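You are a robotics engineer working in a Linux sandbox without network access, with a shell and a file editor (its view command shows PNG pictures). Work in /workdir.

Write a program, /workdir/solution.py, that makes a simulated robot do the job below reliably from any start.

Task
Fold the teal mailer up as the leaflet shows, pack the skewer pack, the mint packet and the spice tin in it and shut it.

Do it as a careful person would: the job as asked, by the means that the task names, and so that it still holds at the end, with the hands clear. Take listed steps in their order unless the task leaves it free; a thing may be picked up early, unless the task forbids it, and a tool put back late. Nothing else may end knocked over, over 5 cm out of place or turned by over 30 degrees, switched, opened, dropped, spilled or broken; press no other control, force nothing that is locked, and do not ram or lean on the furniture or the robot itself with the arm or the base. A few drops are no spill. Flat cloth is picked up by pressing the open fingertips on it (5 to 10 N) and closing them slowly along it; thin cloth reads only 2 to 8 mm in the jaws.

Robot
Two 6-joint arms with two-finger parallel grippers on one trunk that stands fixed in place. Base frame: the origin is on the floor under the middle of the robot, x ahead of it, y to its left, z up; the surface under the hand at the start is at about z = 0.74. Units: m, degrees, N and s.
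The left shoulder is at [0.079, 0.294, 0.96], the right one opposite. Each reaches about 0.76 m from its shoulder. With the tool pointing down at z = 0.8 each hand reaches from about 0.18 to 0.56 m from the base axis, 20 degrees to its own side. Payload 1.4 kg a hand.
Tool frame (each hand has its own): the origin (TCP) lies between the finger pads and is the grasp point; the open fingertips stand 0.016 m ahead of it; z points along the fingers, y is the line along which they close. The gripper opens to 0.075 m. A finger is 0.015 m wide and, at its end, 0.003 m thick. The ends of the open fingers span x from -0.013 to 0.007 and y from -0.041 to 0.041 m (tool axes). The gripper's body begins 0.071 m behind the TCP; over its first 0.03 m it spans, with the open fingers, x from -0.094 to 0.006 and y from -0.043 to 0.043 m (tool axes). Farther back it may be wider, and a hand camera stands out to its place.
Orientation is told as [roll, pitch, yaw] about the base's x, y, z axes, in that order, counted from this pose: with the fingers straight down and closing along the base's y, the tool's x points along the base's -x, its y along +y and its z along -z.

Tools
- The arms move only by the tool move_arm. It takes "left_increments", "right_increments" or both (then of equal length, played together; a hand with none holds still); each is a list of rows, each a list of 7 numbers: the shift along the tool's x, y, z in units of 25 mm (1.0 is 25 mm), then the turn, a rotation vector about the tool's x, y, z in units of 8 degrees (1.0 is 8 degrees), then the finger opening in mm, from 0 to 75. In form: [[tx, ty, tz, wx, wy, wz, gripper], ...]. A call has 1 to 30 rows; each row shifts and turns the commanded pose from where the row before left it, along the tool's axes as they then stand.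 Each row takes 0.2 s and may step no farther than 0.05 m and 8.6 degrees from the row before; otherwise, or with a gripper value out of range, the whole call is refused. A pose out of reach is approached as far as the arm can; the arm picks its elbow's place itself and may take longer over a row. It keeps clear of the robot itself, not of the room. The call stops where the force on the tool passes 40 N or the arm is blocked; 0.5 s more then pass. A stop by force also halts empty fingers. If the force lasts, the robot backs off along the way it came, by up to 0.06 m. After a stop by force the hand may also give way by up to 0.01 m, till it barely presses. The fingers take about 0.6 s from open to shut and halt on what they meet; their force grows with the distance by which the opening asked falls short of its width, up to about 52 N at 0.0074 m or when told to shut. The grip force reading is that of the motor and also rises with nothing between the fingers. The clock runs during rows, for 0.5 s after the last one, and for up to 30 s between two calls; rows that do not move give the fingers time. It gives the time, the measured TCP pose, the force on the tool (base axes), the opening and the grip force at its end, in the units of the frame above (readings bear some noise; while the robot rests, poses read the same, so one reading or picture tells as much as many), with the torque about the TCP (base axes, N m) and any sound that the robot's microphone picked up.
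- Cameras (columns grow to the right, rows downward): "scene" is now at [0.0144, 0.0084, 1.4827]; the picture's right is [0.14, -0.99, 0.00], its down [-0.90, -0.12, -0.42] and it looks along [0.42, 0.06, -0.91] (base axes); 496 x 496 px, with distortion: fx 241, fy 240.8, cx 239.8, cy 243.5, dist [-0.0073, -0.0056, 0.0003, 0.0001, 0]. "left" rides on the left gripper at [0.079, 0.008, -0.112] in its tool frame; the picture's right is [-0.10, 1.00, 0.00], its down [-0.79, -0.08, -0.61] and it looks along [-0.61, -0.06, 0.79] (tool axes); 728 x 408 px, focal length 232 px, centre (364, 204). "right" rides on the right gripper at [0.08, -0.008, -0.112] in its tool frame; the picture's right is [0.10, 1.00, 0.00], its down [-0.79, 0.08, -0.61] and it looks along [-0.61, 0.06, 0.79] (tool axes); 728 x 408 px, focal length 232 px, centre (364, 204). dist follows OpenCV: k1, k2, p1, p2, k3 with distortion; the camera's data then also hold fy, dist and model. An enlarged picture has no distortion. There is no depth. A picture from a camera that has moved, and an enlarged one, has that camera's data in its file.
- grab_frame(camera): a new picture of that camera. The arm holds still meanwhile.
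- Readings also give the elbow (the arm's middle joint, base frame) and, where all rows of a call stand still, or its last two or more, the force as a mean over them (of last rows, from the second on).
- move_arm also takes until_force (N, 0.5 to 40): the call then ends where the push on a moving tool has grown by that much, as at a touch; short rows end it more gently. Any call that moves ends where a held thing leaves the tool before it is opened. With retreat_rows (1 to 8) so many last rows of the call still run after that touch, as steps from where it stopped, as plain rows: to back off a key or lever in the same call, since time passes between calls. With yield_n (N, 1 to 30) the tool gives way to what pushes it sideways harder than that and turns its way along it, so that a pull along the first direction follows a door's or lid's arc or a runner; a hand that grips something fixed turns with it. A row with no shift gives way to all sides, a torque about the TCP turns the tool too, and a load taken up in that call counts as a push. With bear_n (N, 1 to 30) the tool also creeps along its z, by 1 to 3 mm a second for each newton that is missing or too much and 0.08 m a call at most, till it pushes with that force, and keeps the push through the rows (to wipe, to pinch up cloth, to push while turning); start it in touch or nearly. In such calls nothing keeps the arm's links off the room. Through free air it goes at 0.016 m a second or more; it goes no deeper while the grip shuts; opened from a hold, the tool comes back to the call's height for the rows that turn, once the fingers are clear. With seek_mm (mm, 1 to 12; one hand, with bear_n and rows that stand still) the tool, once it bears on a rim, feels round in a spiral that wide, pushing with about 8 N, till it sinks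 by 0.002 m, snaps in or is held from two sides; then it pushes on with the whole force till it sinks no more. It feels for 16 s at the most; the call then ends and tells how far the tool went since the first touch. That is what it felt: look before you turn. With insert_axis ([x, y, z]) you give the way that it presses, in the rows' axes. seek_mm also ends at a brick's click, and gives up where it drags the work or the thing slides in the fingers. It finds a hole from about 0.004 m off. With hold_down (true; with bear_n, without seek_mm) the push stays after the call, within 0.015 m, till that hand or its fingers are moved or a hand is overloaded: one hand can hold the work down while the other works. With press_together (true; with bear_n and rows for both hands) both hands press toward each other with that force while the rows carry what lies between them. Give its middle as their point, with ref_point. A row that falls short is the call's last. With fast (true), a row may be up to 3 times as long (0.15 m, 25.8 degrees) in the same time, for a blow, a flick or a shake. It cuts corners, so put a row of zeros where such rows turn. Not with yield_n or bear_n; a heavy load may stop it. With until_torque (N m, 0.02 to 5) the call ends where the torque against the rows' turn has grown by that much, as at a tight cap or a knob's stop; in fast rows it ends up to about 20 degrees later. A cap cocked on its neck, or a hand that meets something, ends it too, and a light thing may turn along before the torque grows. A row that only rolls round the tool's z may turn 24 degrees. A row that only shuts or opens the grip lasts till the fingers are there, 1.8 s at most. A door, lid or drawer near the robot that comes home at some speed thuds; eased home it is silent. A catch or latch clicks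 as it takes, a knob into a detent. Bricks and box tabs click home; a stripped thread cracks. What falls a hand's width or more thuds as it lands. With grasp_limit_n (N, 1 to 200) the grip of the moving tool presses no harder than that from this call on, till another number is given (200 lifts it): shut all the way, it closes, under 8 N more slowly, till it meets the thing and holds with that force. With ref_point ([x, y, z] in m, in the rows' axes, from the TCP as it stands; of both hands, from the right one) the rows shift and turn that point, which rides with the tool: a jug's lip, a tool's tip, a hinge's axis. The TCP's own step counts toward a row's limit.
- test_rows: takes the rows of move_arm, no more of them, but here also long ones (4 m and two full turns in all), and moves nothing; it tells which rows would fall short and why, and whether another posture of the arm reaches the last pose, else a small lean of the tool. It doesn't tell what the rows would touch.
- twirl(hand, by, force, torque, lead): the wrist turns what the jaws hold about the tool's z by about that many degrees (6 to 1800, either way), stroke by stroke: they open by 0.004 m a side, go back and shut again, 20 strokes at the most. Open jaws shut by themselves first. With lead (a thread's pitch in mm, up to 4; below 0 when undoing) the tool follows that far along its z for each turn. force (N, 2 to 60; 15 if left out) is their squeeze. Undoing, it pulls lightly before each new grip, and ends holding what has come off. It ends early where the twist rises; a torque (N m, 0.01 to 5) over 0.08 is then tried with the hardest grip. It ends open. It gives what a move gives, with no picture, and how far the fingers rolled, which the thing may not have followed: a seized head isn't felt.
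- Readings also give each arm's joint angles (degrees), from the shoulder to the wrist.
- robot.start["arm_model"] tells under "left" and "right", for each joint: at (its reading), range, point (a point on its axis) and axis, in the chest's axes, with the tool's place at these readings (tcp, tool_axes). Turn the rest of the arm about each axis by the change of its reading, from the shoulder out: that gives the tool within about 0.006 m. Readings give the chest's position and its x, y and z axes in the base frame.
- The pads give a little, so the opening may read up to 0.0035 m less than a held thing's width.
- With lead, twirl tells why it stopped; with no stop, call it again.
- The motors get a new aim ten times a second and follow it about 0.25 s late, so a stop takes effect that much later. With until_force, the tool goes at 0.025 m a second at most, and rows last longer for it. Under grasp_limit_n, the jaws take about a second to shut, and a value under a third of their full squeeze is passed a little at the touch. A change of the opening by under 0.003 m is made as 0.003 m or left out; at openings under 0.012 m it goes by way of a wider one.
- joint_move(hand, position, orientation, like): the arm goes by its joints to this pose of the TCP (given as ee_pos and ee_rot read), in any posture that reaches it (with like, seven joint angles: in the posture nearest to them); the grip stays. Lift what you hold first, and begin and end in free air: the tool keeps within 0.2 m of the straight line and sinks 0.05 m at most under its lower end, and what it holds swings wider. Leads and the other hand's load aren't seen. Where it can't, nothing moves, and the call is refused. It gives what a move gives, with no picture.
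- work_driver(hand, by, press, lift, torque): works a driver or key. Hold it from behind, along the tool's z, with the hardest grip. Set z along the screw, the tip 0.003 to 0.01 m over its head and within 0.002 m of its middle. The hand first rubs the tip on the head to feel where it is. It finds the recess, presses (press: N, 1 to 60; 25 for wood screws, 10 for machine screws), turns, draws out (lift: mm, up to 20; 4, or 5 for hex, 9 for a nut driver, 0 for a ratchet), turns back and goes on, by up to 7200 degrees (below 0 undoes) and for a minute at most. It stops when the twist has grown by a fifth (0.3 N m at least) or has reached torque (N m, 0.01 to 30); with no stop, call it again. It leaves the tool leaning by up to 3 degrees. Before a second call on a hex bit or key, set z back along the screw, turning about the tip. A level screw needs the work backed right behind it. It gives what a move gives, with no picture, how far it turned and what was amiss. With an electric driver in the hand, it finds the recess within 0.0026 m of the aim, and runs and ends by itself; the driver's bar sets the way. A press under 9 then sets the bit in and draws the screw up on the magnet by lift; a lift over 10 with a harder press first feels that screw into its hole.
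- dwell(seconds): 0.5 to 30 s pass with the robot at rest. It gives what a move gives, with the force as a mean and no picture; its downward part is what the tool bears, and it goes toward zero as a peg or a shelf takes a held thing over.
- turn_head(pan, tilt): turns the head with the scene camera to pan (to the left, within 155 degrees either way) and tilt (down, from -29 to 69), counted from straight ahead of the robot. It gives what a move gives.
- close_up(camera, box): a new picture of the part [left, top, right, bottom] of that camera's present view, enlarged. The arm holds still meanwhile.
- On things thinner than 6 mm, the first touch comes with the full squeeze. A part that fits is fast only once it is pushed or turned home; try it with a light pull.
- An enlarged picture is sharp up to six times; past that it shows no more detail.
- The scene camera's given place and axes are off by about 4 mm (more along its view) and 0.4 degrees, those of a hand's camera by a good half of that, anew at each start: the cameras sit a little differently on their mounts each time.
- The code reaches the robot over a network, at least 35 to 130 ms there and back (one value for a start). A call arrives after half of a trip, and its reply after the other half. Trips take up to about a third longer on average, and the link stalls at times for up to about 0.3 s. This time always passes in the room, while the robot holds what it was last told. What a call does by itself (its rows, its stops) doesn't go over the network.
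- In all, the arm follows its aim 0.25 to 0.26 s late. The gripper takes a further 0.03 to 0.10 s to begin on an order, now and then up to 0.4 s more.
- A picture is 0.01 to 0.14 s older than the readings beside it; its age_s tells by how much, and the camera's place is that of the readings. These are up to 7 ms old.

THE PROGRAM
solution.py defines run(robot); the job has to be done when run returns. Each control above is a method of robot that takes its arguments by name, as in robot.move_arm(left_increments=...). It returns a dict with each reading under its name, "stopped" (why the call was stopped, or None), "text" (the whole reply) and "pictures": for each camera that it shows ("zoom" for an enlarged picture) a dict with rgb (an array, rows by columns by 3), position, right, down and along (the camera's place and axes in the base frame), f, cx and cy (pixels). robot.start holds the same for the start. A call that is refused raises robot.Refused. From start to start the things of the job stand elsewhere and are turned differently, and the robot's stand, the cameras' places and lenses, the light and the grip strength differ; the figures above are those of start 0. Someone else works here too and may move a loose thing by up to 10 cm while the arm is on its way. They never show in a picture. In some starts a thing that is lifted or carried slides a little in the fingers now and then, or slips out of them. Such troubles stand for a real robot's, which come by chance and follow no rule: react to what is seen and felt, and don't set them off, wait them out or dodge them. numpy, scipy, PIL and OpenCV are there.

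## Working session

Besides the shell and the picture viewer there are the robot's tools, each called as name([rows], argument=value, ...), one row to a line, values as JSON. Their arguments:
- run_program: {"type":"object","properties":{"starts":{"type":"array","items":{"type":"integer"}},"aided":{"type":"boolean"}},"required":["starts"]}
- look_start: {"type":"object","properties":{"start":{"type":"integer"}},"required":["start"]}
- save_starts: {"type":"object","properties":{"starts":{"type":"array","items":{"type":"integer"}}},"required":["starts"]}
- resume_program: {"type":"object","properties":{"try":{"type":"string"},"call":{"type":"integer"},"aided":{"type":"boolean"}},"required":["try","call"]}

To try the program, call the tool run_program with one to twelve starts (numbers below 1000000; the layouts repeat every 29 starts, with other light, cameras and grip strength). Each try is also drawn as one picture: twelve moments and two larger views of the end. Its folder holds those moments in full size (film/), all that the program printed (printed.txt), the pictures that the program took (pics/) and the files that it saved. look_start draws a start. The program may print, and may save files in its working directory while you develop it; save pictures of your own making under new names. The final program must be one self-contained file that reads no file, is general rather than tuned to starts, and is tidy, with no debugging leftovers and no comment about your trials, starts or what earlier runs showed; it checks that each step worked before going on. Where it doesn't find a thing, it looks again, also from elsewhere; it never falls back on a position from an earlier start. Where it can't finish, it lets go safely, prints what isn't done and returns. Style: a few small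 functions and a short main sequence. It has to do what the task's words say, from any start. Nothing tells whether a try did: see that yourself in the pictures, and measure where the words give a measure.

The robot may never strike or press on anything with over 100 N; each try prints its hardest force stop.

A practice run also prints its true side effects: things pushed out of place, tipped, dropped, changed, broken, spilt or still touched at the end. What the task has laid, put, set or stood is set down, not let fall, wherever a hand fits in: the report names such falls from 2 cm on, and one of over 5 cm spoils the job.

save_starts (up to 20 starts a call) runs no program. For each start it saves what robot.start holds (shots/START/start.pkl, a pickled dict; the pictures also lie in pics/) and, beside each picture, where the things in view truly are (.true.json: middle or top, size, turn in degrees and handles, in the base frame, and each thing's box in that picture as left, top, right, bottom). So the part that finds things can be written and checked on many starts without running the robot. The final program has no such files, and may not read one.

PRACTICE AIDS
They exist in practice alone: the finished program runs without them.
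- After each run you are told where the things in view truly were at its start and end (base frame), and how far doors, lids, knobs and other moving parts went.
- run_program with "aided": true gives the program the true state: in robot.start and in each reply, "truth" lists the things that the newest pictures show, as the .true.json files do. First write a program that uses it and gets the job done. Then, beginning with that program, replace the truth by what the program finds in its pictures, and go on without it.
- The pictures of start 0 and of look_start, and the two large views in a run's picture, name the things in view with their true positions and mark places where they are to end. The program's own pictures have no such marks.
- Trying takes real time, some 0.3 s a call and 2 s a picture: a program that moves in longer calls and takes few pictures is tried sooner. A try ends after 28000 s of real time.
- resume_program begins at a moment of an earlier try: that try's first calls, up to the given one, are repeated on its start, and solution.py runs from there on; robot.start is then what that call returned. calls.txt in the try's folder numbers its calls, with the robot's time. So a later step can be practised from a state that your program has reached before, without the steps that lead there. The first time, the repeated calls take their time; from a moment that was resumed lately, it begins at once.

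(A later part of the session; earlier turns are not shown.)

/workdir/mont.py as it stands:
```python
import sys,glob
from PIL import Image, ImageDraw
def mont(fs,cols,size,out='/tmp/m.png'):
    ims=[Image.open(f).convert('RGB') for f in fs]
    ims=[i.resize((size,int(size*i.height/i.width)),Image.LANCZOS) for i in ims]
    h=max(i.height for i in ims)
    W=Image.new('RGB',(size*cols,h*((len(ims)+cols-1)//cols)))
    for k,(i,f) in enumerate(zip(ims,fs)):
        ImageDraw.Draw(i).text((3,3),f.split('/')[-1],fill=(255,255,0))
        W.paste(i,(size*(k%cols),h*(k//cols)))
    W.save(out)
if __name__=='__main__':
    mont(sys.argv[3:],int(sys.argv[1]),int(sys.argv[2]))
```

View /tmp/m.png

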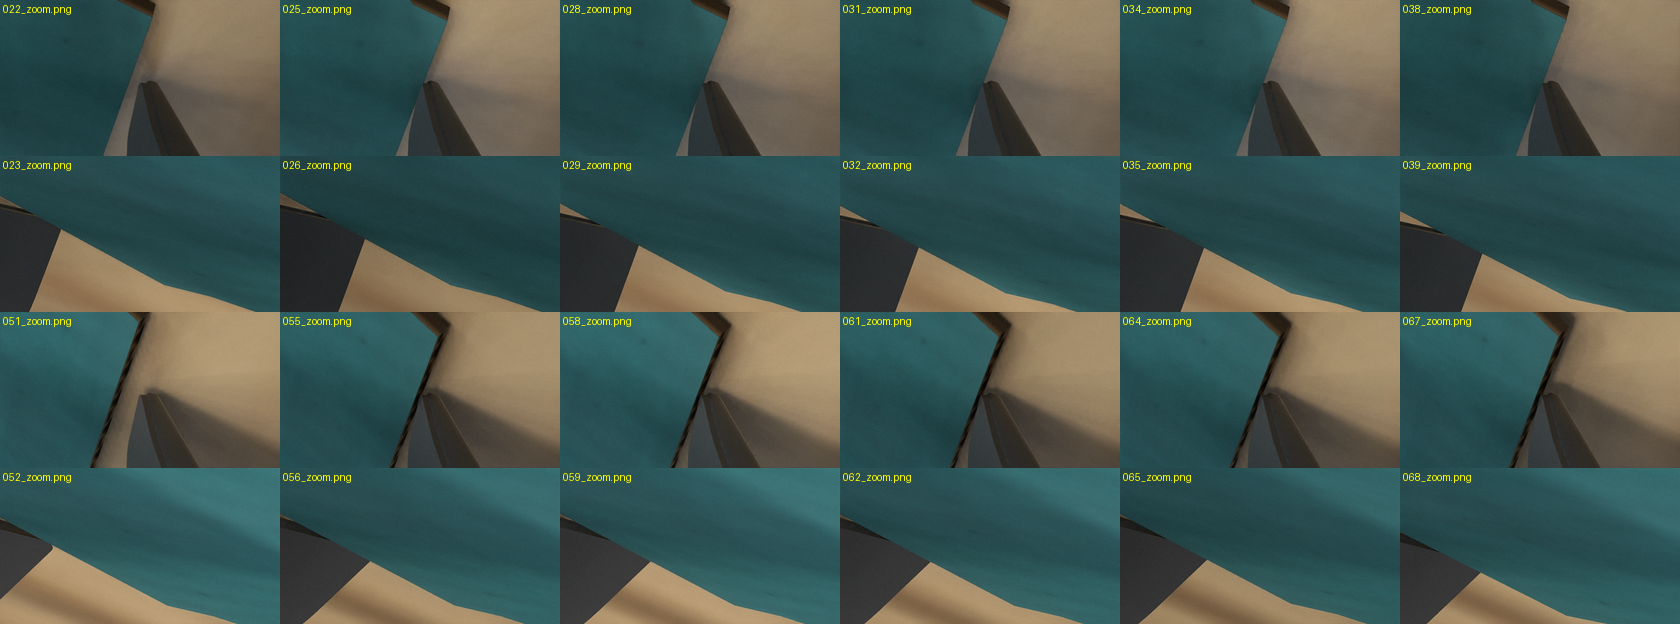

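```bash
cd /workdir; ls; ls dev; wc -l dev/*.py; cat b.sh v.sh
```

```text
__pycache__
b.sh
dev
mont.py
pics
runs
shots
solution.py
start0
v.sh
an1.py
an10.py
an11.py
an2.py
an3.py
an4.py
an5.py
an6.py
an7.py
an8.py
an9.py
arm.py
box.py
e1.py
e2.py
e3.py
e4.py
e5.py
e6.py
e7.py
e8.py
e9.py
geo.py
kin.py
lab.py
mock.py
top.py
vis.py
   19 dev/an1.py
   11 dev/an10.py
    9 dev/an11.py
   15 dev/an2.py
   15 dev/an3.py
   41 dev/an4.py
   27 dev/an5.py
   14 dev/an6.py
   12 dev/an7.py
    7 dev/an8.py
   15 dev/an9.py
   96 dev/arm.py
   30 dev/box.py
   26 dev/e1.py
   14 dev/e2.py
   22 dev/e3.py
   31 dev/e4.py
   29 dev/e5.py
   19 dev/e6.py
   14 dev/e7.py
   18 dev/e8.py
   20 dev/e9.py
   30 dev/geo.py
   51 dev/kin.py
   44 dev/lab.py
   67 dev/mock.py
   28 dev/top.py
   25 dev/vis.py
  749 total
#!/bin/bash
cd /workdir; cat dev/kin.py dev/arm.py dev/vis.py dev/box.py dev/lab.py "$@" > solution.py; python3 -m py_compile solution.py && python3 dev/mock.py 2>&1 | tail -${T:-25} | cut -c1-220
#!/bin/bash
# v.sh [cols size] : show log + montage of last run
cd /workdir; d=$(ls -d runs/* | tail -1); echo $d; cat $d/log.txt; python3 mont.py ${1:-3} ${2:-600} $(ls $d/pics/*.png | grep -v '/000_')
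```

```bash
cd /workdir; cat dev/kin.py dev/arm.py dev/box.py dev/lab.py dev/vis.py
```

```text
import numpy as np, pickle, time
from scipy.spatial.transform import Rotation as Rot
DOWN = np.diag([-1.0, 1.0, -1.0])
JOINTS = [0, 1, 3, 4, 5, 6]
def rv(v): return Rot.from_rotvec(v).as_matrix()
def logR(R): return Rot.from_matrix(R).as_rotvec()
def T_of(p, R):
    T = np.eye(4); T[:3, :3] = R; T[:3, 3] = p; return T
def rpy(a): return Rot.from_euler('xyz', a, degrees=True).as_matrix() @ DOWN
def to_rpy(R): return Rot.from_matrix(R @ DOWN).as_euler('xyz', degrees=True)
def read_pose(r, h): return T_of(r[h+'_ee_pos'], rpy(r[h+'_ee_rot']))
def skew(a): return np.array([[0,-a[2],a[1]],[a[2],0,-a[0]],[-a[1],a[0],0]])
class Chain:
    def __init__(s, start, h):
        m = start['arm_model'][h]; c = np.array(start['chest position'])
        s.at = np.radians(m['at'])[JOINTS]
        s.range = np.radians(m['range'])[JOINTS]
        s.point = np.array(m['point'])[JOINTS] + c
        s.axis = np.array(m['axis'])[JOINTS]; s.axis /= np.linalg.norm(s.axis, axis=1)[:, None]
        s.K = [skew(a) for a in s.axis]
        s.tool = T_of(np.array(m['tcp']) + c, Rot.from_matrix(np.array(m['tool_axes']).T).as_matrix())
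    def fk(s, q, jac=False, pts=False):
        R = np.eye(3); t = np.zeros(3); A = []; P = []
        for i in range(6):
            A.append(R @ s.axis[i]); P.append(R @ s.point[i] + t)
            d = q[i] - s.at[i]; K = s.K[i]
            Ri = np.eye(3) + np.sin(d) * K + (1 - np.cos(d)) * K @ K
            t = t + R @ (s.point[i] - Ri @ s.point[i]); R = R @ Ri
        T = T_of(t, R) @ s.tool
        if pts: return T, np.array(P)
        if not jac: return T
        A = np.array(A)
        return T, np.vstack([np.cross(A, T[:3, 3] - np.array(P)).T, A.T])
    def ik(s, T, q, n=40):
        q = np.array(q, float); W = np.array([1, 1, 1, .2, .2, .2])
        for _ in range(n):
            F, J = s.fk(q, True)
            e = np.r_[T[:3, 3] - F[:3, 3], logR(T[:3, :3] @ F[:3, :3].T)] * W
            if np.abs(e).max() < 1e-5: break
            J = J * W[:, None]
            dq = np.linalg.solve(J.T @ J + 1e-5 * np.eye(6), J.T @ e)
            q = np.clip(q + dq * min(1, 0.4 / np.abs(dq).max()), s.range[:, 0], s.range[:, 1])
        return q, np.linalg.norm(e)
def lerp(A, B, t):
    return T_of(A[:3, 3] + t * (B[:3, 3] - A[:3, 3]), A[:3, :3] @ rv(t * logR(A[:3, :3].T @ B[:3, :3])))
def dist(A, B): return np.linalg.norm(A[:3, 3] - B[:3, 3]), np.degrees(np.linalg.norm(logR(A[:3, :3].T @ B[:3, :3])))
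def row(A, B, w):
    return [*map(float, A[:3, :3].T @ (B[:3, 3] - A[:3, 3]) / 0.025), *map(float, np.degrees(logR(A[:3, :3].T @ B[:3, :3])) / 8), float(w)]
def line(A, B, step=0.03, turn=7.0):
    d, a = dist(A, B); n = max(1, int(np.ceil(max(d / step, a / turn))))
    return [lerp(A, B, (i + 1) / n) for i in range(n)]
BAND = np.radians([[0.32, 1.0, 0.65, 1.2, 0.9, 0.9], [-0.52, -1.2, -1.15, -1.0, -1.1, -1.2]])
STIFF = np.array([80., 80, 80, 10, 10, 10])
TIP = np.array([0.0, 0.0, 0.016])
class Unreachable(Exception): pass
class Arm:
    def __init__(s, start, side):
        s.side = side; s.sign = 1 if side == 'left' else -1
        s.chain = Chain(start, side); s.off = np.zeros(6); s.lean = np.zeros(6); s.band = BAND.copy()
        s.width = 1000 * start[side + '_width']; s.push = np.zeros(3)
        s.read(start); s.resync()
    def read(s, r):
        s.reply = r; s.q = np.radians(r[s.side + '_joint angles'])[JOINTS]
        s.opening = r[s.side + '_width']; s.force = np.array(r[s.side + '_wrist_force'])
    def resync(s):
        s.cmd = read_pose(s.reply, s.side); s.aim = s.q.copy(); s.sent = s.q.copy(); s.lean[:] = 0; s.push = np.zeros(3)
    def pose(s): return s.chain.fk(s.q + s.off)
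    def goal(s): return s.chain.fk(s.aim + s.off)
    def joints(s, T, q=None):
        q, e = s.chain.ik(T, (s.aim if q is None else q) + s.off)
        q = q - s.off
        if e > 1e-3 or (q < s.chain.range[:, 0] + 0.03).any() or (q > s.chain.range[:, 1] - 0.03).any():
            raise Unreachable(f'{s.side} {T[:3,3].round(3)} {to_rpy(T[:3,:3]).round()} q {np.degrees(q).round()} e {e:.4f}')
        return q
    def command(s, q, push):
        s.lean = np.clip(s.lean + (q - s.aim) / np.radians(0.05), -1, 1); s.aim = q; s.push = push
        J = s.chain.fk(q, True)[1]
        s.sent = q + np.where(s.lean > 0, s.band[0], -s.band[1]) * s.lean + J[:3].T @ push / STIFF
        return s.chain.fk(s.sent)
    def learn(s, before):
        moved = s.q - before
        for j in range(6):
            k = int(s.lean[j] < 0); lag = s.sent[j] - s.q[j]
            if abs(s.lean[j]) == 1 and (moved[j] * s.lean[j] > 0.002 or (s.aim[j] - s.q[j]) * s.lean[j] > 0.002):
                s.band[k, j] = np.clip(lag, BAND[k, j] - 0.025, BAND[k, j] + 0.025)
class Rig:
    def __init__(s, robot):
        s.robot = robot; s.left = Arm(robot.start, 'left'); s.right = Arm(robot.start, 'right'); s.arms = [s.left, s.right]; s.last = robot.start
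    def take(s, r):
        s.last = r
        for a in s.arms: a.read(r)
        return r
    def play(s, tracks, **kw):
        """tracks: {arm: [(joints, width, push), ...]}"""
        n = max(map(len, tracks.values())); rows = {a: [] for a in tracks}
        for i in range(n):
            nxt = {}
            for a, t in tracks.items():
                q, a.width, push = t[min(i, len(t) - 1)]
                nxt[a] = a.command(q, push)
            k = max(len(line(a.cmd, T, 0.048, 8.4)) for a, T in nxt.items())
            for a, T in nxt.items():
                Ts = [lerp(a.cmd, T, j / k) for j in range(k + 1)]
                rows[a] += [row(A, B, a.width) for A, B in zip(Ts, Ts[1:])]; a.cmd = T
        for i in range(0, len(next(iter(rows.values()))), 30):
            r = s.take(s.robot.move_arm(**{a.side + '_increments': x[i:i + 30] for a, x in rows.items()}, **kw))
            short = [k for k in r if 'reach' in k]
            if r['stopped'] or short:
                log('STOP', (r['stopped'] or '')[:70], [r[k] for k in short])
                for a in (s.arms if r["stopped"] else tracks): a.resync()
                return False
        return True
    def track(s, arm, poses, width=None, push=(0, 0, 0), step=0.025, turn=6.0):
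        out = []; A = arm.goal(); q = arm.aim; width = arm.width if width is None else width
        for B in poses:
            for T in line(A, B, step, turn):
                q = arm.joints(T, q); out.append((q, width, np.array(push, float)))
            A = B
        return out
    def go(s, arm, *poses, **kw): return s.play({arm: s.track(arm, poses, **kw)})
    def reach(s, arm, *poses, tol=0.0012, **kw):
        before = arm.q; ok = s.go(arm, *poses, **kw)
        for i in range(4):
            if not ok: break
            arm.learn(before); before = arm.q
            d, a = dist(arm.pose(), arm.goal())
            if d < tol and a < 0.8: break
            e = arm.aim - arm.q
            arm.lean = np.where(np.abs(e) > 0.0015, np.sign(e), arm.lean)
            ok = s.play({arm: [(arm.aim, arm.width, arm.push)]})
        return ok
    def touch(s, arm, tip=TIP, step=0.004):
        """lower the hand till it stops following"""
        height = lambda T: (T[:3, :3] @ tip + T[:3, 3])[2]
        trail = [height(arm.pose())]
        for _ in range(8):
            s.go(arm, shifted(arm.goal(), [0, 0, -step]), step=0.002); trail.append(height(arm.pose()))
            if trail[-2] - trail[-1] < 0.3 * step and trail[-1] - height(arm.goal()) > 0.0045:
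                log('touch', (np.array(trail) - 0.74) * 1000, 'aim', round((height(arm.goal()) - 0.74) * 1000, 1))
                arm.aim = arm.q.copy(); return True
        return False
def shifted(T, d): return T_of(T[:3, 3] + d, T[:3, :3])
def tool(p, z, x, tip=TIP):
    """pose with the tool point `tip` at p, fingers along z, camera side toward x"""
    z = np.array(z, float) / np.linalg.norm(z); x = np.array(x, float); x = x - z * (x @ z); x /= np.linalg.norm(x)
    R = np.array([x, np.cross(z, x), z]).T
    return T_of(np.array(p) - R @ tip, R)
def mirrored(half): return half + [(u, -v) for u, v in half[::-1]]
# name: parent, hinge point, direction from the hinge to the free end, outline (mm, flat blank)
PANELS = {
    'base': (None, None, None, mirrored([(-61.5, 103), (61.5, 103)])),
    'front': ('base', (-61.5, 0), (-1, 0), mirrored([(-120.5, 0.1), (-123.7, 7.8), (-131.5, 11), (-131.5, 100), (-61.5, 100)])),
    'back': ('base', (61.5, 0), (1, 0), mirrored([(61.5, 100), (131.5, 100)])),
    'lid': ('back', (131.5, 0), (1, 0), mirrored([(131.5, 91.5), (252, 91.5)])),
    'tuck': ('lid', (252, 0), (1, 0), mirrored([(252, 87.5), (300, 87.5), (310, 83), (316, 76), (318, 67)]))}
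for _s in (1, -1):
    for _name, _parent, _v, _shape in (
            ('front ear', 'front', 100, [(-64, 100), (-129.5, 100), (-128, 132), (-113, 157), (-64, 157)]),
            ('back ear', 'back', 100, [(64, 100), (129.5, 100), (128, 132), (113, 157), (64, 157)]),
            ('wing', 'lid', 91.5, [(135, 91.5), (138, 103), (142, 112), (149, 122), (160, 135), (175, 146.5), (187, 153.5), (224, 153.5), (247, 91.5)]),
            ('outer', 'base', 103, [(-63, 103), (-63, 174), (63, 174), (63, 103)]),
            ('top', ('outer', _s), 174, [(-59, 174), (-59, 181), (59, 181), (59, 174)]),
            ('inner', ('top', _s), 181, [(-58.5, 181), (-56, 249), (56, 249), (58.5, 181)])):
        PANELS[_name, _s] = (_parent, (0, _s * _v), (0, _s), [(u, _s * v) for u, v in _shape])
class Mailer:
    def __init__(s, place):
        s.place = place; s.angle = {n: 0.0 for n in PANELS}
    def frame(s, name, bent={}):
        parent, hinge, out, _ = PANELS[name]
        if parent is None: return s.place
        R = rv(np.radians(bent.get(name, s.angle[name])) * np.array([out[1], -out[0], 0])); h = np.array([*hinge, 1.5]) / 1000
        return s.frame(parent, bent) @ T_of(h - R @ h, R)
    def point(s, p, name='base', bent={}):
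        F = s.frame(name, bent); return F[:3, :3] @ np.array(p) / 1000 + F[:3, 3]
    def way(s, d, name='base', bent={}): return s.frame(name, bent)[:3, :3] @ np.array(d, float)
    def local(s, X): return (np.asarray(X) - s.place[:3, 3]) @ s.place[:3, :3] * 1000
    def tool(s, p, z, x, tip=TIP, name='base', bent={}): return tool(s.point(p, name, bent), s.way(z, name, bent), s.way(x, name, bent), tip)
np.set_printoptions(precision=1, suppress=True, linewidth=200)
OFF0 = {'left': [0.82, -3.55, 5.26, -5.98, 0.34, -0.52], 'right': [0.6, -1.65, 2.81, -2.22, 1.68, 2.3]}
NAMES = {'front wall': 'front', 'back wall': 'back', 'lid': 'lid', 'tuck flap': 'tuck'}
for _w, _s in (('left', 1), ('right', -1)):
    for _a, _b in (('front ear',) * 2, ('back ear',) * 2, ('outer wall', 'outer'), ('wall top', 'top'), ('inner wall', 'inner'), ('lid wing', 'wing')): NAMES[f'{_w} {_a}'] = (_b, _s)
def short(n): return n if isinstance(n, str) else 'rl'[n[1] > 0] + ''.join(w[0] for w in n[0].split()).upper()
def truth(r): return {t['name'].replace('teal mailer ', ''): t for t in r.get('truth', [])}
def true_box(g, box=None):
    T = truth(g.last); box = box or Mailer(np.eye(4))
    if 'teal mailer' in T:
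        t = T['teal mailer']; box.place = T_of([*t['centre'][:2], 0.74], rv([0, 0, np.radians(t['yaw'] + 90)]))
    for k, n in NAMES.items():
        if k in T: box.angle[n] = T[k]['now']
    return box
def say(g, tag, arm=None, box=None, tip=TIP):
    T = truth(g.last); m = T.get('teal mailer', {})
    s = ' '.join(f"{short(n)}={T[k]['now']:.0f}" for k, n in NAMES.items() if k in T and abs(T[k]['now']) > 0.6)
    x = ''
    if arm is not None:
        at = lambda P: box.local(P[:3, 3] + P[:3, :3] @ tip)
        x = f"tip {at(arm.pose())} err {at(arm.pose()) - at(arm.goal())} F {arm.force} w {arm.opening*1000:.1f}"
    snd = [(k, v) for k, v in g.last.items() if 'sound' in k or 'heard' in k]
    log(f"[{g.last.get('time_s'):.0f}] {tag}: {m.get('centre')} {m.get('yaw')} t{m.get('tilt')} {s} | {x} {snd or ''}")
def zoom(g, X=(0.44, 0.01, 0.78), half=75):
    u, v = project(g.robot.start['pictures']['scene'] if 'scene' in g.robot.start.get('pictures', {}) else SCENE0, X)
    return g.robot.close_up(camera='scene', box=[int(u-half), int(v-half), int(u+half), int(v+half)])
SCENE0 = dict(position=[0.0144, 0.0084, 1.4827], right=[0.14, -0.99, 0.0], down=[-0.9, -0.12, -0.42], along=[0.42, 0.06, -0.91], f=241, cx=240, cy=243)
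def log(*a):
    with open('log.txt', 'a') as f: print(*a, file=f)
def lab(robot):
    g = Rig(robot)
    for a in g.arms: a.off = np.radians(OFF0[a.side])
    return g, g.left, g.right, true_box(g)
MOUNT = {h: T_of([x, y, -0.112], Rot.from_matrix(np.array([[-0.1 * s, 1, 0], [-0.79, -0.08 * s, -0.61], [-0.61, -0.06 * s, 0.79]]).T).as_matrix()) for h, x, y, s in (('left', .079, .008, 1), ('right', .08, -.008, -1))}
def peek(g, arm, X, half=34):
    u, v = project(dict(f=232, cx=364, cy=204), X, arm.pose() @ MOUNT[arm.side])
    u = np.clip(u, half, 728 - half); v = np.clip(v, half, 408 - half)
    return g.robot.close_up(camera=arm.side, box=[int(u-half), int(v-half), int(u+half), int(v+half)])
def at(arm, tip=TIP): return arm.pose()[:3, 3] + arm.pose()[:3, :3] @ tip
def hold(g, arm, box, u, v, z, x, force=12):
    g.go(arm, box.tool((u, v, 60), z, x), width=0)
    g.reach(arm, box.tool((u, v, 15), z, x), step=0.015)
    g.touch(arm)
    g.go(arm, arm.goal(), push=[0, 0, -force]); say(g, 'hold', arm, box)
import cv2
def half_outline():
    arc = [(-131.5 + 11*np.cos(a), 11*np.sin(a)) for a in np.linspace(0, np.pi/2, 5)]
    return arc + [(-131.5,100),(-129.5,101),(-128,132),(-113,157),(-64,157),(-63,174),(-59,174.5),(-58.5,181),(-56,249),
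      (56,249),(58.5,181),(59,174.5),(63,174),(64,157),(113,157),(128,132),(130,100),(135,93),(138,103),(142,112),(149,122),(160,135),(175,146.5),(187,153.5),(224,153.5),(247,93),(252,92),(253,87.5),(300,87.5),(310,83),(316,76),(318,67),(318,0)]
def outline(step=4.0):
    h = half_outline(); P = np.array(h + [(u,-v) for u,v in h[-2:0:-1]])
    pts=[]; nrm=[]
    for a,b in zip(P, np.roll(P,-1,0)):
        L=np.linalg.norm(b-a); n=int(L/step)
        for i in range(n):
            pts.append(a+(b-a)*(i+.5)/n); nrm.append([-(b-a)[1]/L,(b-a)[0]/L])
    return P/1000, np.array(pts)/1000, np.array(nrm)
def cam_T(p): return T_of(p['position'], Rot.from_matrix(np.array([p['right'],p['down'],p['along']]).T).as_matrix())
def project(p, X, T=None):
    T = cam_T(p) if T is None else T
    d = (np.asarray(X) - T[:3,3]) @ T[:3,:3]
    z = np.maximum(d[...,2], 1e-3); x = d[...,0]/z; y = d[...,1]/z
    if 'dist' in p:
        k1,k2,p1,p2,k3 = p['dist']; r2 = np.minimum(x*x+y*y,3); k = 1+k1*r2+k2*r2**2+k3*r2**3
        x, y = x*k+2*p1*x*y+p2*(r2+2*x*x), y*k+p1*(r2+2*y*y)+2*p2*x*y
    return np.stack([p['cx']+p['f']*x, p['cy']+p.get('fy',p['f'])*y], -1)
def tealness(rgb):
    c = cv2.GaussianBlur(rgb.astype('f4'),(0,0),0.7)
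    return (c[...,1]+c[...,2]-2*c[...,0])/(c.sum(-1)+30)
```

```bash
cd /workdir; cat dev/e8.py; cat dev/mock.py; cat dev/geo.py; cat runs/020_start0/log.txt | head -80
```

```text
def run(robot):
    g, L, R, box = lab(robot)
    def Z(tilt): t = np.radians(tilt); return [np.sin(t), 0.35, -np.cos(t)]
    X = [0, -1, 0]; W = 45; V = 22
    lo = np.array([0.006, W / 2000, 0.016]); lo[1] *= -np.sign(box.tool((0, 0, 0), Z(15), X)[0, 1])
    g.go(R, box.tool((-140, -100, 120), Z(15), X, lo), width=W)
    hold(g, L, box, 40, V + 15, [0.1, -0.6, -0.8], [-0.4, 1, 0]); true_box(g, box)
    def look(tag): say(g, tag, R, box, lo); peek(g, R, at(R, lo), 20); peek(g, L, box.point((-131, V, 4)), 25)
    for F, t0 in ((4, 12), (4, 35)):
        P = lambda s, h: box.tool((-131.5 + s, V, h), Z(t0), X, lo)
        g.go(R, P(-12, 25))
        g.reach(R, P(-7, 12))
        g.touch(R, lo); look('down')
        h = box.local(at(R, lo))[2]
        g.go(R, P(0, h), push=box.way([F, 0, -1]), step=0.003); look('in')
        for dz in (2, 4, 6, 9):
            g.go(R, P(0, h + dz), push=box.way([F, 0, 0]), step=0.003); look(f'up {dz}')
        g.go(R, P(-20, h + 15)); true_box(g, box)
"""dry run of solution.py on an ideal robot: python3 dev/mock.py [start]"""
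import sys, json, pickle, runpy, numpy as np, os
os.chdir('/tmp')
ns = runpy.run_path('/workdir/solution.py'); globals().update({k: v for k, v in ns.items() if not k.startswith('__')})
n = int(sys.argv[1]) if len(sys.argv) > 1 else 0
exec(open('/workdir/dev/geo.py').read())
_play = Rig.play; worst = {}
def _check(g, state):
    P = {a: arm_pts(a.chain, q + a.off, w, a.sign) for a, (q, w) in state.items()}
    f = sys._getframe(2)
    while f.f_code.co_name in ('go', 'reach', 'play', 'both', '<listcomp>'): f = f.f_back
    key = f'{f.f_code.co_name}:{f.f_lineno}<{f.f_back.f_lineno}'
    def note(kind, d, lim, what):
        if d < lim and d < worst.get((key, kind), (9,))[0]: worst[key, kind] = (d, what)
    d, a, b = gap(*P.values()); note('arms', d, 0.02, f'{a}-{b}')
    for a, parts in P.items():
        for k, X in parts.items():
            if k == 'finger': X = X.reshape(2, len(FINGER), 3)[:, FINGER[:, 2] < -10].reshape(-1, 3)
            if k != 'l1': note('table', X[:, 2].min() - 0.74, 0.008, a.side + ' ' + k)
            low = X[(X[:, 2] < 0.92) & (abs(X[:, 1]) < 0.4)]
            if len(low) and k != 'l1': note('trunk', low[:, 0].min() - 0.15, 0.01, a.side + ' ' + k)
            box = getattr(g, 'box', None)
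            if box is not None and k in ('body', 'cam', 'l3', 'finger'):
                for nme, (_, _, _, poly) in PANELS.items():
                    F = box.frame(nme); Y = (X - F[:3, 3]) @ F[:3, :3] * 1000; Y = Y[abs(Y[:, 2] - 1.5) < 7]
                    for y in Y:
                        if cv2.pointPolygonTest(np.array(poly, 'f4'), (float(y[0]), float(y[1])), False) > 0: note('hit ' + short(nme), abs(y[2] - 1.5) / 1000, 0.005, a.side + ' ' + k)
def play(g, tracks, **kw):
    n = max(map(len, tracks.values()))
    for i in sorted({*range(0, n, 2), n - 1}):
        _check(g, {a: tracks[a][min(i, len(tracks[a]) - 1)][:2] if a in tracks else (a.aim, a.width) for a in g.arms})
    return _play(g, tracks, **kw)
Rig.play = play
Rig.touch = lambda g, arm, tip=TIP, **k: g.go(arm, shifted(arm.goal(), [0, 0, 0.742 - (arm.goal()[:3, :3] @ tip + arm.goal()[:3, 3])[2]]))
class Robot:
    Refused = RuntimeError
    def __init__(s):
        s.start = pickle.load(open(f'/workdir/shots/{n}/start.pkl', 'rb')); T = {}
        for c in ('scene', 'left', 'right'):
            for t in json.load(open(f'/workdir/shots/{n}/pics/000_{c}.true.json'))['things']: T[t['name']] = t
        s.start['truth'] = list(T.values()); s.r = dict(s.start); s.t = 0
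        s.ch = {h: Chain(s.start, h) for h in ('left', 'right')}
        s.q = {h: np.radians(s.start[h + '_joint angles'])[JOINTS] for h in s.ch}
        s.cmd = {h: read_pose(s.start, h) for h in s.ch}; s.qc = dict(s.q)
    def move_arm(s, **kw):
        for h in s.ch:
            for r in kw.get(h + '_increments', []):
                assert np.linalg.norm(r[:3]) <= 2 and np.linalg.norm(r[3:6]) <= 8.6 / 8 and 0 <= r[6] <= 75
                s.cmd[h] = s.cmd[h] @ T_of(np.array(r[:3]) * .025, rv(np.radians(np.array(r[3:6]) * 8)))
                s.qc[h], e = s.ch[h].ik(s.cmd[h], s.qc[h])
                if e > 2e-3: print('MOCK short', h, s.cmd[h][:3, 3], e)
                s.q[h] = np.clip(s.q[h], s.qc[h] - BAND[0], s.qc[h] - BAND[1]); s.r[h + '_width'] = r[6] / 1000
            F = s.ch[h].fk(s.q[h]); s.r[h + '_ee_pos'] = list(F[:3, 3]); s.r[h + '_ee_rot'] = list(to_rpy(F[:3, :3]))
            s.r[h + '_joint angles'] = list(np.insert(np.degrees(s.q[h]), 2, 0))
        s.t += 0.6 + 0.2 * max(len(kw.get(h + '_increments', [])) for h in s.ch); s.r['time_s'] = round(s.t, 1)
        return dict(s.r)
    def dwell(s, seconds): s.t += seconds; return dict(s.r)
    def test_rows(s, **kw): return {}
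    def turn_head(s, **kw): return dict(s.r)
    def grab_frame(s, camera): return {'pictures': {camera: s.start['pictures'][camera]}}
    def close_up(s, camera, box): return {'pictures': {'zoom': s.start['pictures'][camera]}}
if os.path.exists('log.txt'): os.remove('log.txt')
r = Robot()
try: run(r)
finally:
    for (k, kind), (d, what) in worst.items(): print(k, kind, round(d * 1000), what)
print('mock ok', round(r.t), 's')
"""offline surface points of arm and hand"""
from scipy.spatial import cKDTree
def _boxpts(lo, hi, n=12):
    g = [np.linspace(a, b, max(2, int(abs(b - a) / n) + 2)) for a, b in zip(lo, hi)]
    P = np.stack(np.meshgrid(*g, indexing='ij'), -1).reshape(-1, 3)
    return P[((P == lo) | (P == hi)).any(1)]
def _cyl(a, b, r, n=12):
    a, b = np.array(a, float), np.array(b, float); d = (b - a) / np.linalg.norm(b - a); e = np.cross(d, [.3, .5, .8]); e /= np.linalg.norm(e); f = np.cross(d, e)
    t = np.linspace(0, 1, int(np.linalg.norm(b - a) / n) + 2); w = np.linspace(0, 2 * np.pi, max(5, int(6.3 * r / n)), endpoint=False)
    ring = np.outer(np.cos(w), e) + np.outer(np.sin(w), f)
    return np.vstack([a + (b - a) * k + r * ring for k in t] + [a + r / 2 * ring, b + r / 2 * ring])
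_Z = np.arange(16, -56, -3.); _X = np.interp(-_Z, [-16, 0, 20, 32, 44], [-6, -22, -43, -58, -94]); _Y = np.interp(-_Z, [-16, 0, 20, 42, 55], [3, 7, 14, 25, 27])
FINGER = np.array([(x, y, z) for z, x0, y0 in zip(_Z, _X, _Y) for x in np.linspace(x0, 6, max(3, int((6 - x0) / 7))) for y in (0, y0)])
BODY = np.vstack([_boxpts([-94, -45, -85], [6, 45, -56]), _cyl([-44, 0, -85], [-44, 0, -196], 29), _boxpts([-92, -15, -105], [-72, 15, -85])])
def hand_pts(w, sign=1):
    cam = np.vstack([_cyl([-15, 0, -125], [80, 8 * sign, -125], 6), _boxpts([78, 8 * sign - 13, -133], [104, 8 * sign + 13, -106])])
    return {'finger': np.vstack([FINGER + [0, w / 2, 0], FINGER * [1, -1, 1] - [0, w / 2, 0]]) / 1000, 'body': BODY / 1000, 'cam': cam / 1000}
LINKS = {1: _cyl([80, 0, 960], [80, 0, 1224], 42, 20), 2: np.vstack([_cyl([80, 0, 1224], [20, 0, 1280], 38, 20), _cyl([20, 0, 1280], [20, 0, 1469], 32, 15), _cyl([20, -35, 1469], [20, 35, 1469], 32)]),
         3: np.vstack([_cyl([20, 0, 1469], [-45, 0, 1500], 25), _cyl([-19, 0, 1543], [-80, 0, 1543], 30)])}
def arm_pts(ch, q, w, sign):
    out = {}; T = ch.fk(q)
    for k, P in hand_pts(w, sign).items(): out[k] = P @ T[:3, :3].T + T[:3, 3]
    for j, P in LINKS.items():
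        D = ch.fk(np.r_[q[:j + 1], np.zeros(5 - j)]) @ np.linalg.inv(ch.fk(np.zeros(6)))
        out[f'l{j}'] = (P / 1000 + [0, 0.3 * sign, 0]) @ D[:3, :3].T + D[:3, 3]
    return out
def gap(A, B):
    ka = np.concatenate([[k] * len(v) for k, v in A.items()]); kb = np.concatenate([[k] * len(v) for k, v in B.items()])
    d, i = cKDTree(np.vstack(list(A.values()))).query(np.vstack(list(B.values())), distance_upper_bound=0.15); j = d.argmin()
    return (d[j], ka[i[j]], kb[j]) if np.isfinite(d[j]) else (0.15, '', '')
touch [13.9 12.5 11.  10.5] aim 3.0
[16] hold: [0.424, 0.015, 0.741] -90.0 t0  | tip [39.6 37.   9.3] err [-0.2  1.4 -1.3] F [ 1.   2.1 14.7] w 0.0 
touch [12.9 10.   6.   4.4  3.3] aim -4.0
[24] down: [0.424, 0.015, 0.741] -90.0 t0  | tip [-136.2   25.     3.3] err [0. 0. 0.] F [-1.1 -0.2  8.9] w 45.1 
[25] in: [0.424, 0.015, 0.741] -90.0 t0  | tip [-131.7   24.6    4.4] err [-0.2  2.6  1.1] F [-9.8 -6.4  1.1] w 45.3 
[26] up 2: [0.424, 0.015, 0.741] -90.0 t0  | tip [-131.2   24.7    5.9] err [0.3 2.7 0.6] F [-6.  -1.2 -2.9] w 45.3 
[27] up 4: [0.424, 0.015, 0.741] -90.0 t0 front=1 | tip [-131.    25.     6.8] err [ 0.5  3.  -0.6] F [-6.8 -0.8 -4.8] w 45.3 
[28] up 6: [0.425, 0.015, 0.741] -90.0 t0 front=1 | tip [-131.    23.5    6.5] err [ 0.5  1.5 -2.8] F [-4.8 -0.2 -5.4] w 45.3 
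[28] up 9: [0.425, 0.015, 0.741] -90.0 t0 front=2 | tip [-130.4   24.4    8.4] err [ 1.1  2.4 -3.9] F [-4.2 -0.1 -5.8] w 45.3 
touch [10.8  7.7  6.5  5.8] aim 0.0
[38] down: [0.425, 0.015, 0.741] -90.0 t0 front=1 | tip [-139.1   23.4    5.8] err [0. 0. 0.] F [-1.2 -2.4  9.5] w 44.9 
[40] in: [0.425, 0.015, 0.741] -90.0 t0 front=1 | tip [-133.    20.6    5.9] err [-1.5 -1.4  0.1] F [-8.7 -6.4  4.7] w 45.1 
[41] up 2: [0.425, 0.015, 0.741] -90.0 t0 front=1 | tip [-131.6   20.9    7.1] err [-0.1 -1.1 -0.8] F [-5.7 -1.2 -4.3] w 45.3 
[42] up 4: [0.425, 0.015, 0.741] -90.0 t0 front=1 | tip [-131.5   21.2    7.9] err [ 0.  -0.8 -2. ] F [-5.5 -1.2 -4.6] w 45.3 
[43] up 6: [0.425, 0.015, 0.741] -90.0 t0 front=1 | tip [-131.7   21.4    7.9] err [-0.2 -0.6 -4. ] F [-5.2 -1.1 -5.8] w 45.3 
[44] up 9: [0.425, 0.015, 0.741] -90.0 t0 front=3 | tip [-131.7   21.5   10.4] err [-0.2 -0.5 -4.5] F [-3.8  0.4 -8.2] w 45.3 
```

```bash
cd /workdir; cat dev/e9.py; ls -la runs | tail -30; ls runs/020_start0 runs/020_start0/film; cat dev/e7.py dev/e6.py
```

```text
def run(robot):
    g, L, R, box = lab(robot); rng = np.random.default_rng(1); D = []
    g.go(R, T_of([0.30, -0.3, 0.92], DOWN)); g.go(L, T_of([0.30, 0.3, 0.92], DOWN))
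    def pick(arm):
        while 1:
            z = [rng.uniform(-0.1, 0.9), -arm.sign * rng.uniform(-0.2, 1.2), -1]; a = rng.uniform(0, 2 * np.pi)
            p = np.array([rng.uniform(0.32, 0.55), 0, rng.uniform(0.76, 0.86)])
            Ts = [tool(p + [0, arm.sign * y, 0], z, [np.cos(a), np.sin(a), 0]) for y in (0.2, 0.05, -0.04)]
            try:
                q = arm.aim
                for T in line(arm.goal(), Ts[0], 0.05, 15) + Ts: q = arm.joints(T, q)
                return Ts
            except Unreachable: pass
    while len(D) < 200:
        A, B = pick(L), pick(R); w = rng.choice([0, 40])
        Ls = [L.cmd] + [lerp(A[0], A[2], i / 29) for i in range(30)]; Rs = [R.cmd] + [lerp(B[0], B[2], i / 29) for i in range(30)]
        r = robot.test_rows(left_increments=[row(a, b, w) for a, b in zip(Ls, Ls[1:])], right_increments=[row(a, b, w) for a, b in zip(Rs, Rs[1:])])
        D.append((Ls, Rs, w, r))
        if len(D) < 4: log(r)
    pickle.dump(D, open('log.pkl', 'wb'))
total 92
drwxr-xr-x 23 agent agent 4096 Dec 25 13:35 .
drwxr-xr-x  8 agent agent 4096 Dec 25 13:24 ..
drwxr-xr-x  4 agent agent 4096 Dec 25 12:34 003_start0
drwxr-xr-x  4 agent agent 4096 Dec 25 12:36 004_start0
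drwxr-xr-x  4 agent agent 4096 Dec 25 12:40 005_start0
drwxr-xr-x  4 agent agent 4096 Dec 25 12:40 005_start5
drwxr-xr-x  4 agent agent 4096 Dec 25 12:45 006_start3
drwxr-xr-x  4 agent agent 4096 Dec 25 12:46 006_start4
drwxr-xr-x  4 agent agent 4096 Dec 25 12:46 006_start6
drwxr-xr-x  4 agent agent 4096 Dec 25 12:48 007_start0
drwxr-xr-x  4 agent agent 4096 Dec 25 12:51 008_start0
drwxr-xr-x  4 agent agent 4096 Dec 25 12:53 009_start0
drwxr-xr-x  4 agent agent 4096 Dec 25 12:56 010_start0
drwxr-xr-x  4 agent agent 4096 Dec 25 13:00 011_start0
drwxr-xr-x  4 agent agent 4096 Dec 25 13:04 012_start0
drwxr-xr-x  4 agent agent 4096 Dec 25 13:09 013_start0
drwxr-xr-x  4 agent agent 4096 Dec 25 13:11 014_start0
drwxr-xr-x  4 agent agent 4096 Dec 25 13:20 015_start0
drwxr-xr-x  4 agent agent 4096 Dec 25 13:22 016_start0
drwxr-xr-x  4 agent agent 4096 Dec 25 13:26 017_start0
drwxr-xr-x  4 agent agent 4096 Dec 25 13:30 018_start0
drwxr-xr-x  4 agent agent 4096 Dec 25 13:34 019_start0
drwxr-xr-x  4 agent agent 4096 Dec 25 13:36 020_start0
runs/020_start0:
calls.txt
film
film.png
log.txt
pics
printed.txt
solution.py

runs/020_start0/film:
00_0s.png
01_7s.png
02_12s.png
03_12s.png
04_18s.png
05_23s.png
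06_28s.png
07_34s.png
08_40s.png
09_40s.png
10_45s.png
11_45s.png
def run(robot):
    g, L, R = lab(robot)
    out = []
    g.go(L, tool([0.40, 0.25, 0.88], [0.3, 0, -1], [-1, 0, 0]))
    g.go(L, tool([0.40, 0.08, 0.90], [0.25, -0.75, -0.6], [-0.3, 1, 0]))
    for x, w in (([-1, 0, 0], 75), ([-1, 0, 0], 0), ([0, -1, 0], 75), ([0, -1, 0], 0)):
        g.reach(R, tool([0.34, -0.12, 0.83], [0, 0, -1], x), width=w)
        g.take(robot.dwell(seconds=1))
        p = robot.grab_frame(camera='left')['pictures']['left']
        T = L.pose() @ np.linalg.inv(read_pose(g.last, 'left')) @ cam_T(p)
        u, v = project(p, R.pose()[:3, 3] + [0, 0, 0.07], T); log(u, v)
        z = robot.close_up(camera='left', box=[int(u-110), max(0, int(v-110)), int(u+110), max(0, int(v-110)) + 220])['pictures']['zoom']
        out.append((z, g.last, L.pose(), R.pose()))
    pickle.dump(out, open('log.pkl', 'wb'))
def run(robot):
    g, L, R = lab(robot); D = []; rng = np.random.default_rng(0)
    g.go(L, T_of([0.3, 0.35, 0.95], DOWN))
    for p, z in (([0.26, -0.17], [0, 0, -1]), ([0.47, -0.32], [0.4, 0.3, -0.85]), ([0.40, -0.35], [0, 0.6, -0.75])):
        T = lambda h: tool([*p, 0.74 + h], z, [-1, -0.3, 0])
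        g.go(R, T(0.05), width=0); g.reach(R, T(0.006)); g.go(R, T(-0.002), step=0.004)
        for F in ([0,0,-5],[0,0,-12],[7,0,-12],[-7,0,-12],[0,7,-12],[0,-7,-12],[0,0,-18],[0,0,-3]):
            g.go(R, R.goal(), R.goal(), push=F); g.take(robot.move_arm(right_increments=[[0]*7]*3)); say(g, str(F), R)
            D.append((R.q.copy(), R.sent.copy(), g.last))
        g.go(R, T(0.06))
    pickle.dump((robot.start, D), open('log.pkl', 'wb'))
    g.go(R, T_of([0.35, -0.1, 0.85], DOWN))
    for z in (0.75, 0.8, 0.88):
      for y in (0, -0.15):
        for tilt in (0, 30, 55):
            for X in ([0, -1, 0], [-1, 0, 0]):
                t = np.radians(tilt); A = tool([0.42, y, z], [np.sin(t), 0, -np.cos(t)], X); B = A.copy(); B[0, 3] -= 0.3
                r = robot.test_rows(right_increments=[row(R.cmd, A, 0)] + [row(lerp(A, B, i/29), lerp(A, B, (i+1)/29), 0) for i in range(29)])
                log(z, y, tilt, X, r['text'][:150].replace('\n', ' '))
```

look_start(start=0)

```text
time_s: 0.0
left_ee_pos: [0.3314, 0.211, 0.9504]
left_ee_rot: [0.5, 0.9, -0.6]
left_wrist_force: [0.6, 0.5, 0.9]
left_wrist_torque: [0.0, 0.01, 0.01]
left_width: 0.075
left_gripper_force: 0.0
left_joint angles: [16.0, 13.4, 0.0, 96.4, 71.1, 90.2, 15.4]
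left_elbow: [0.138, 0.278, 1.2169]
right_ee_pos: [0.2687, -0.0475, 0.9502]
right_ee_rot: [-0.1, -0.6, 1.1]
right_wrist_force: [0.0, 0.2, 0.2]
right_wrist_torque: [0.01, 0.01, 0.0]
right_width: 0.075
right_gripper_force: 0.0
right_joint angles: [45.3, 18.7, 0.0, 89.3, 71.5, 90.4, 44.2]
right_elbow: [0.1341, -0.2262, 1.21]
chest position: [0.0002, 0.0002, 0.9601]
chest axes: [[1.0, 0.0, 0.0], [0.0, 1.0, 0.0], [0.0, 0.0, 1.0]]
head pan, tilt: [7.9, 65.2]
pictures: runs/021_start0/pics/000_scene.png, runs/021_start0/pics/000_right.png, runs/021_start0/pics/000_left.png
```

```bash
cd /workdir; python3 mont.py 2 900 runs/021_start0/pics/000_scene.png runs/020_start0/film/08_40s.png; ls runs/021_start0; cat runs/020_start0/printed.txt | head -50; ls pics
```

```text
pics
```

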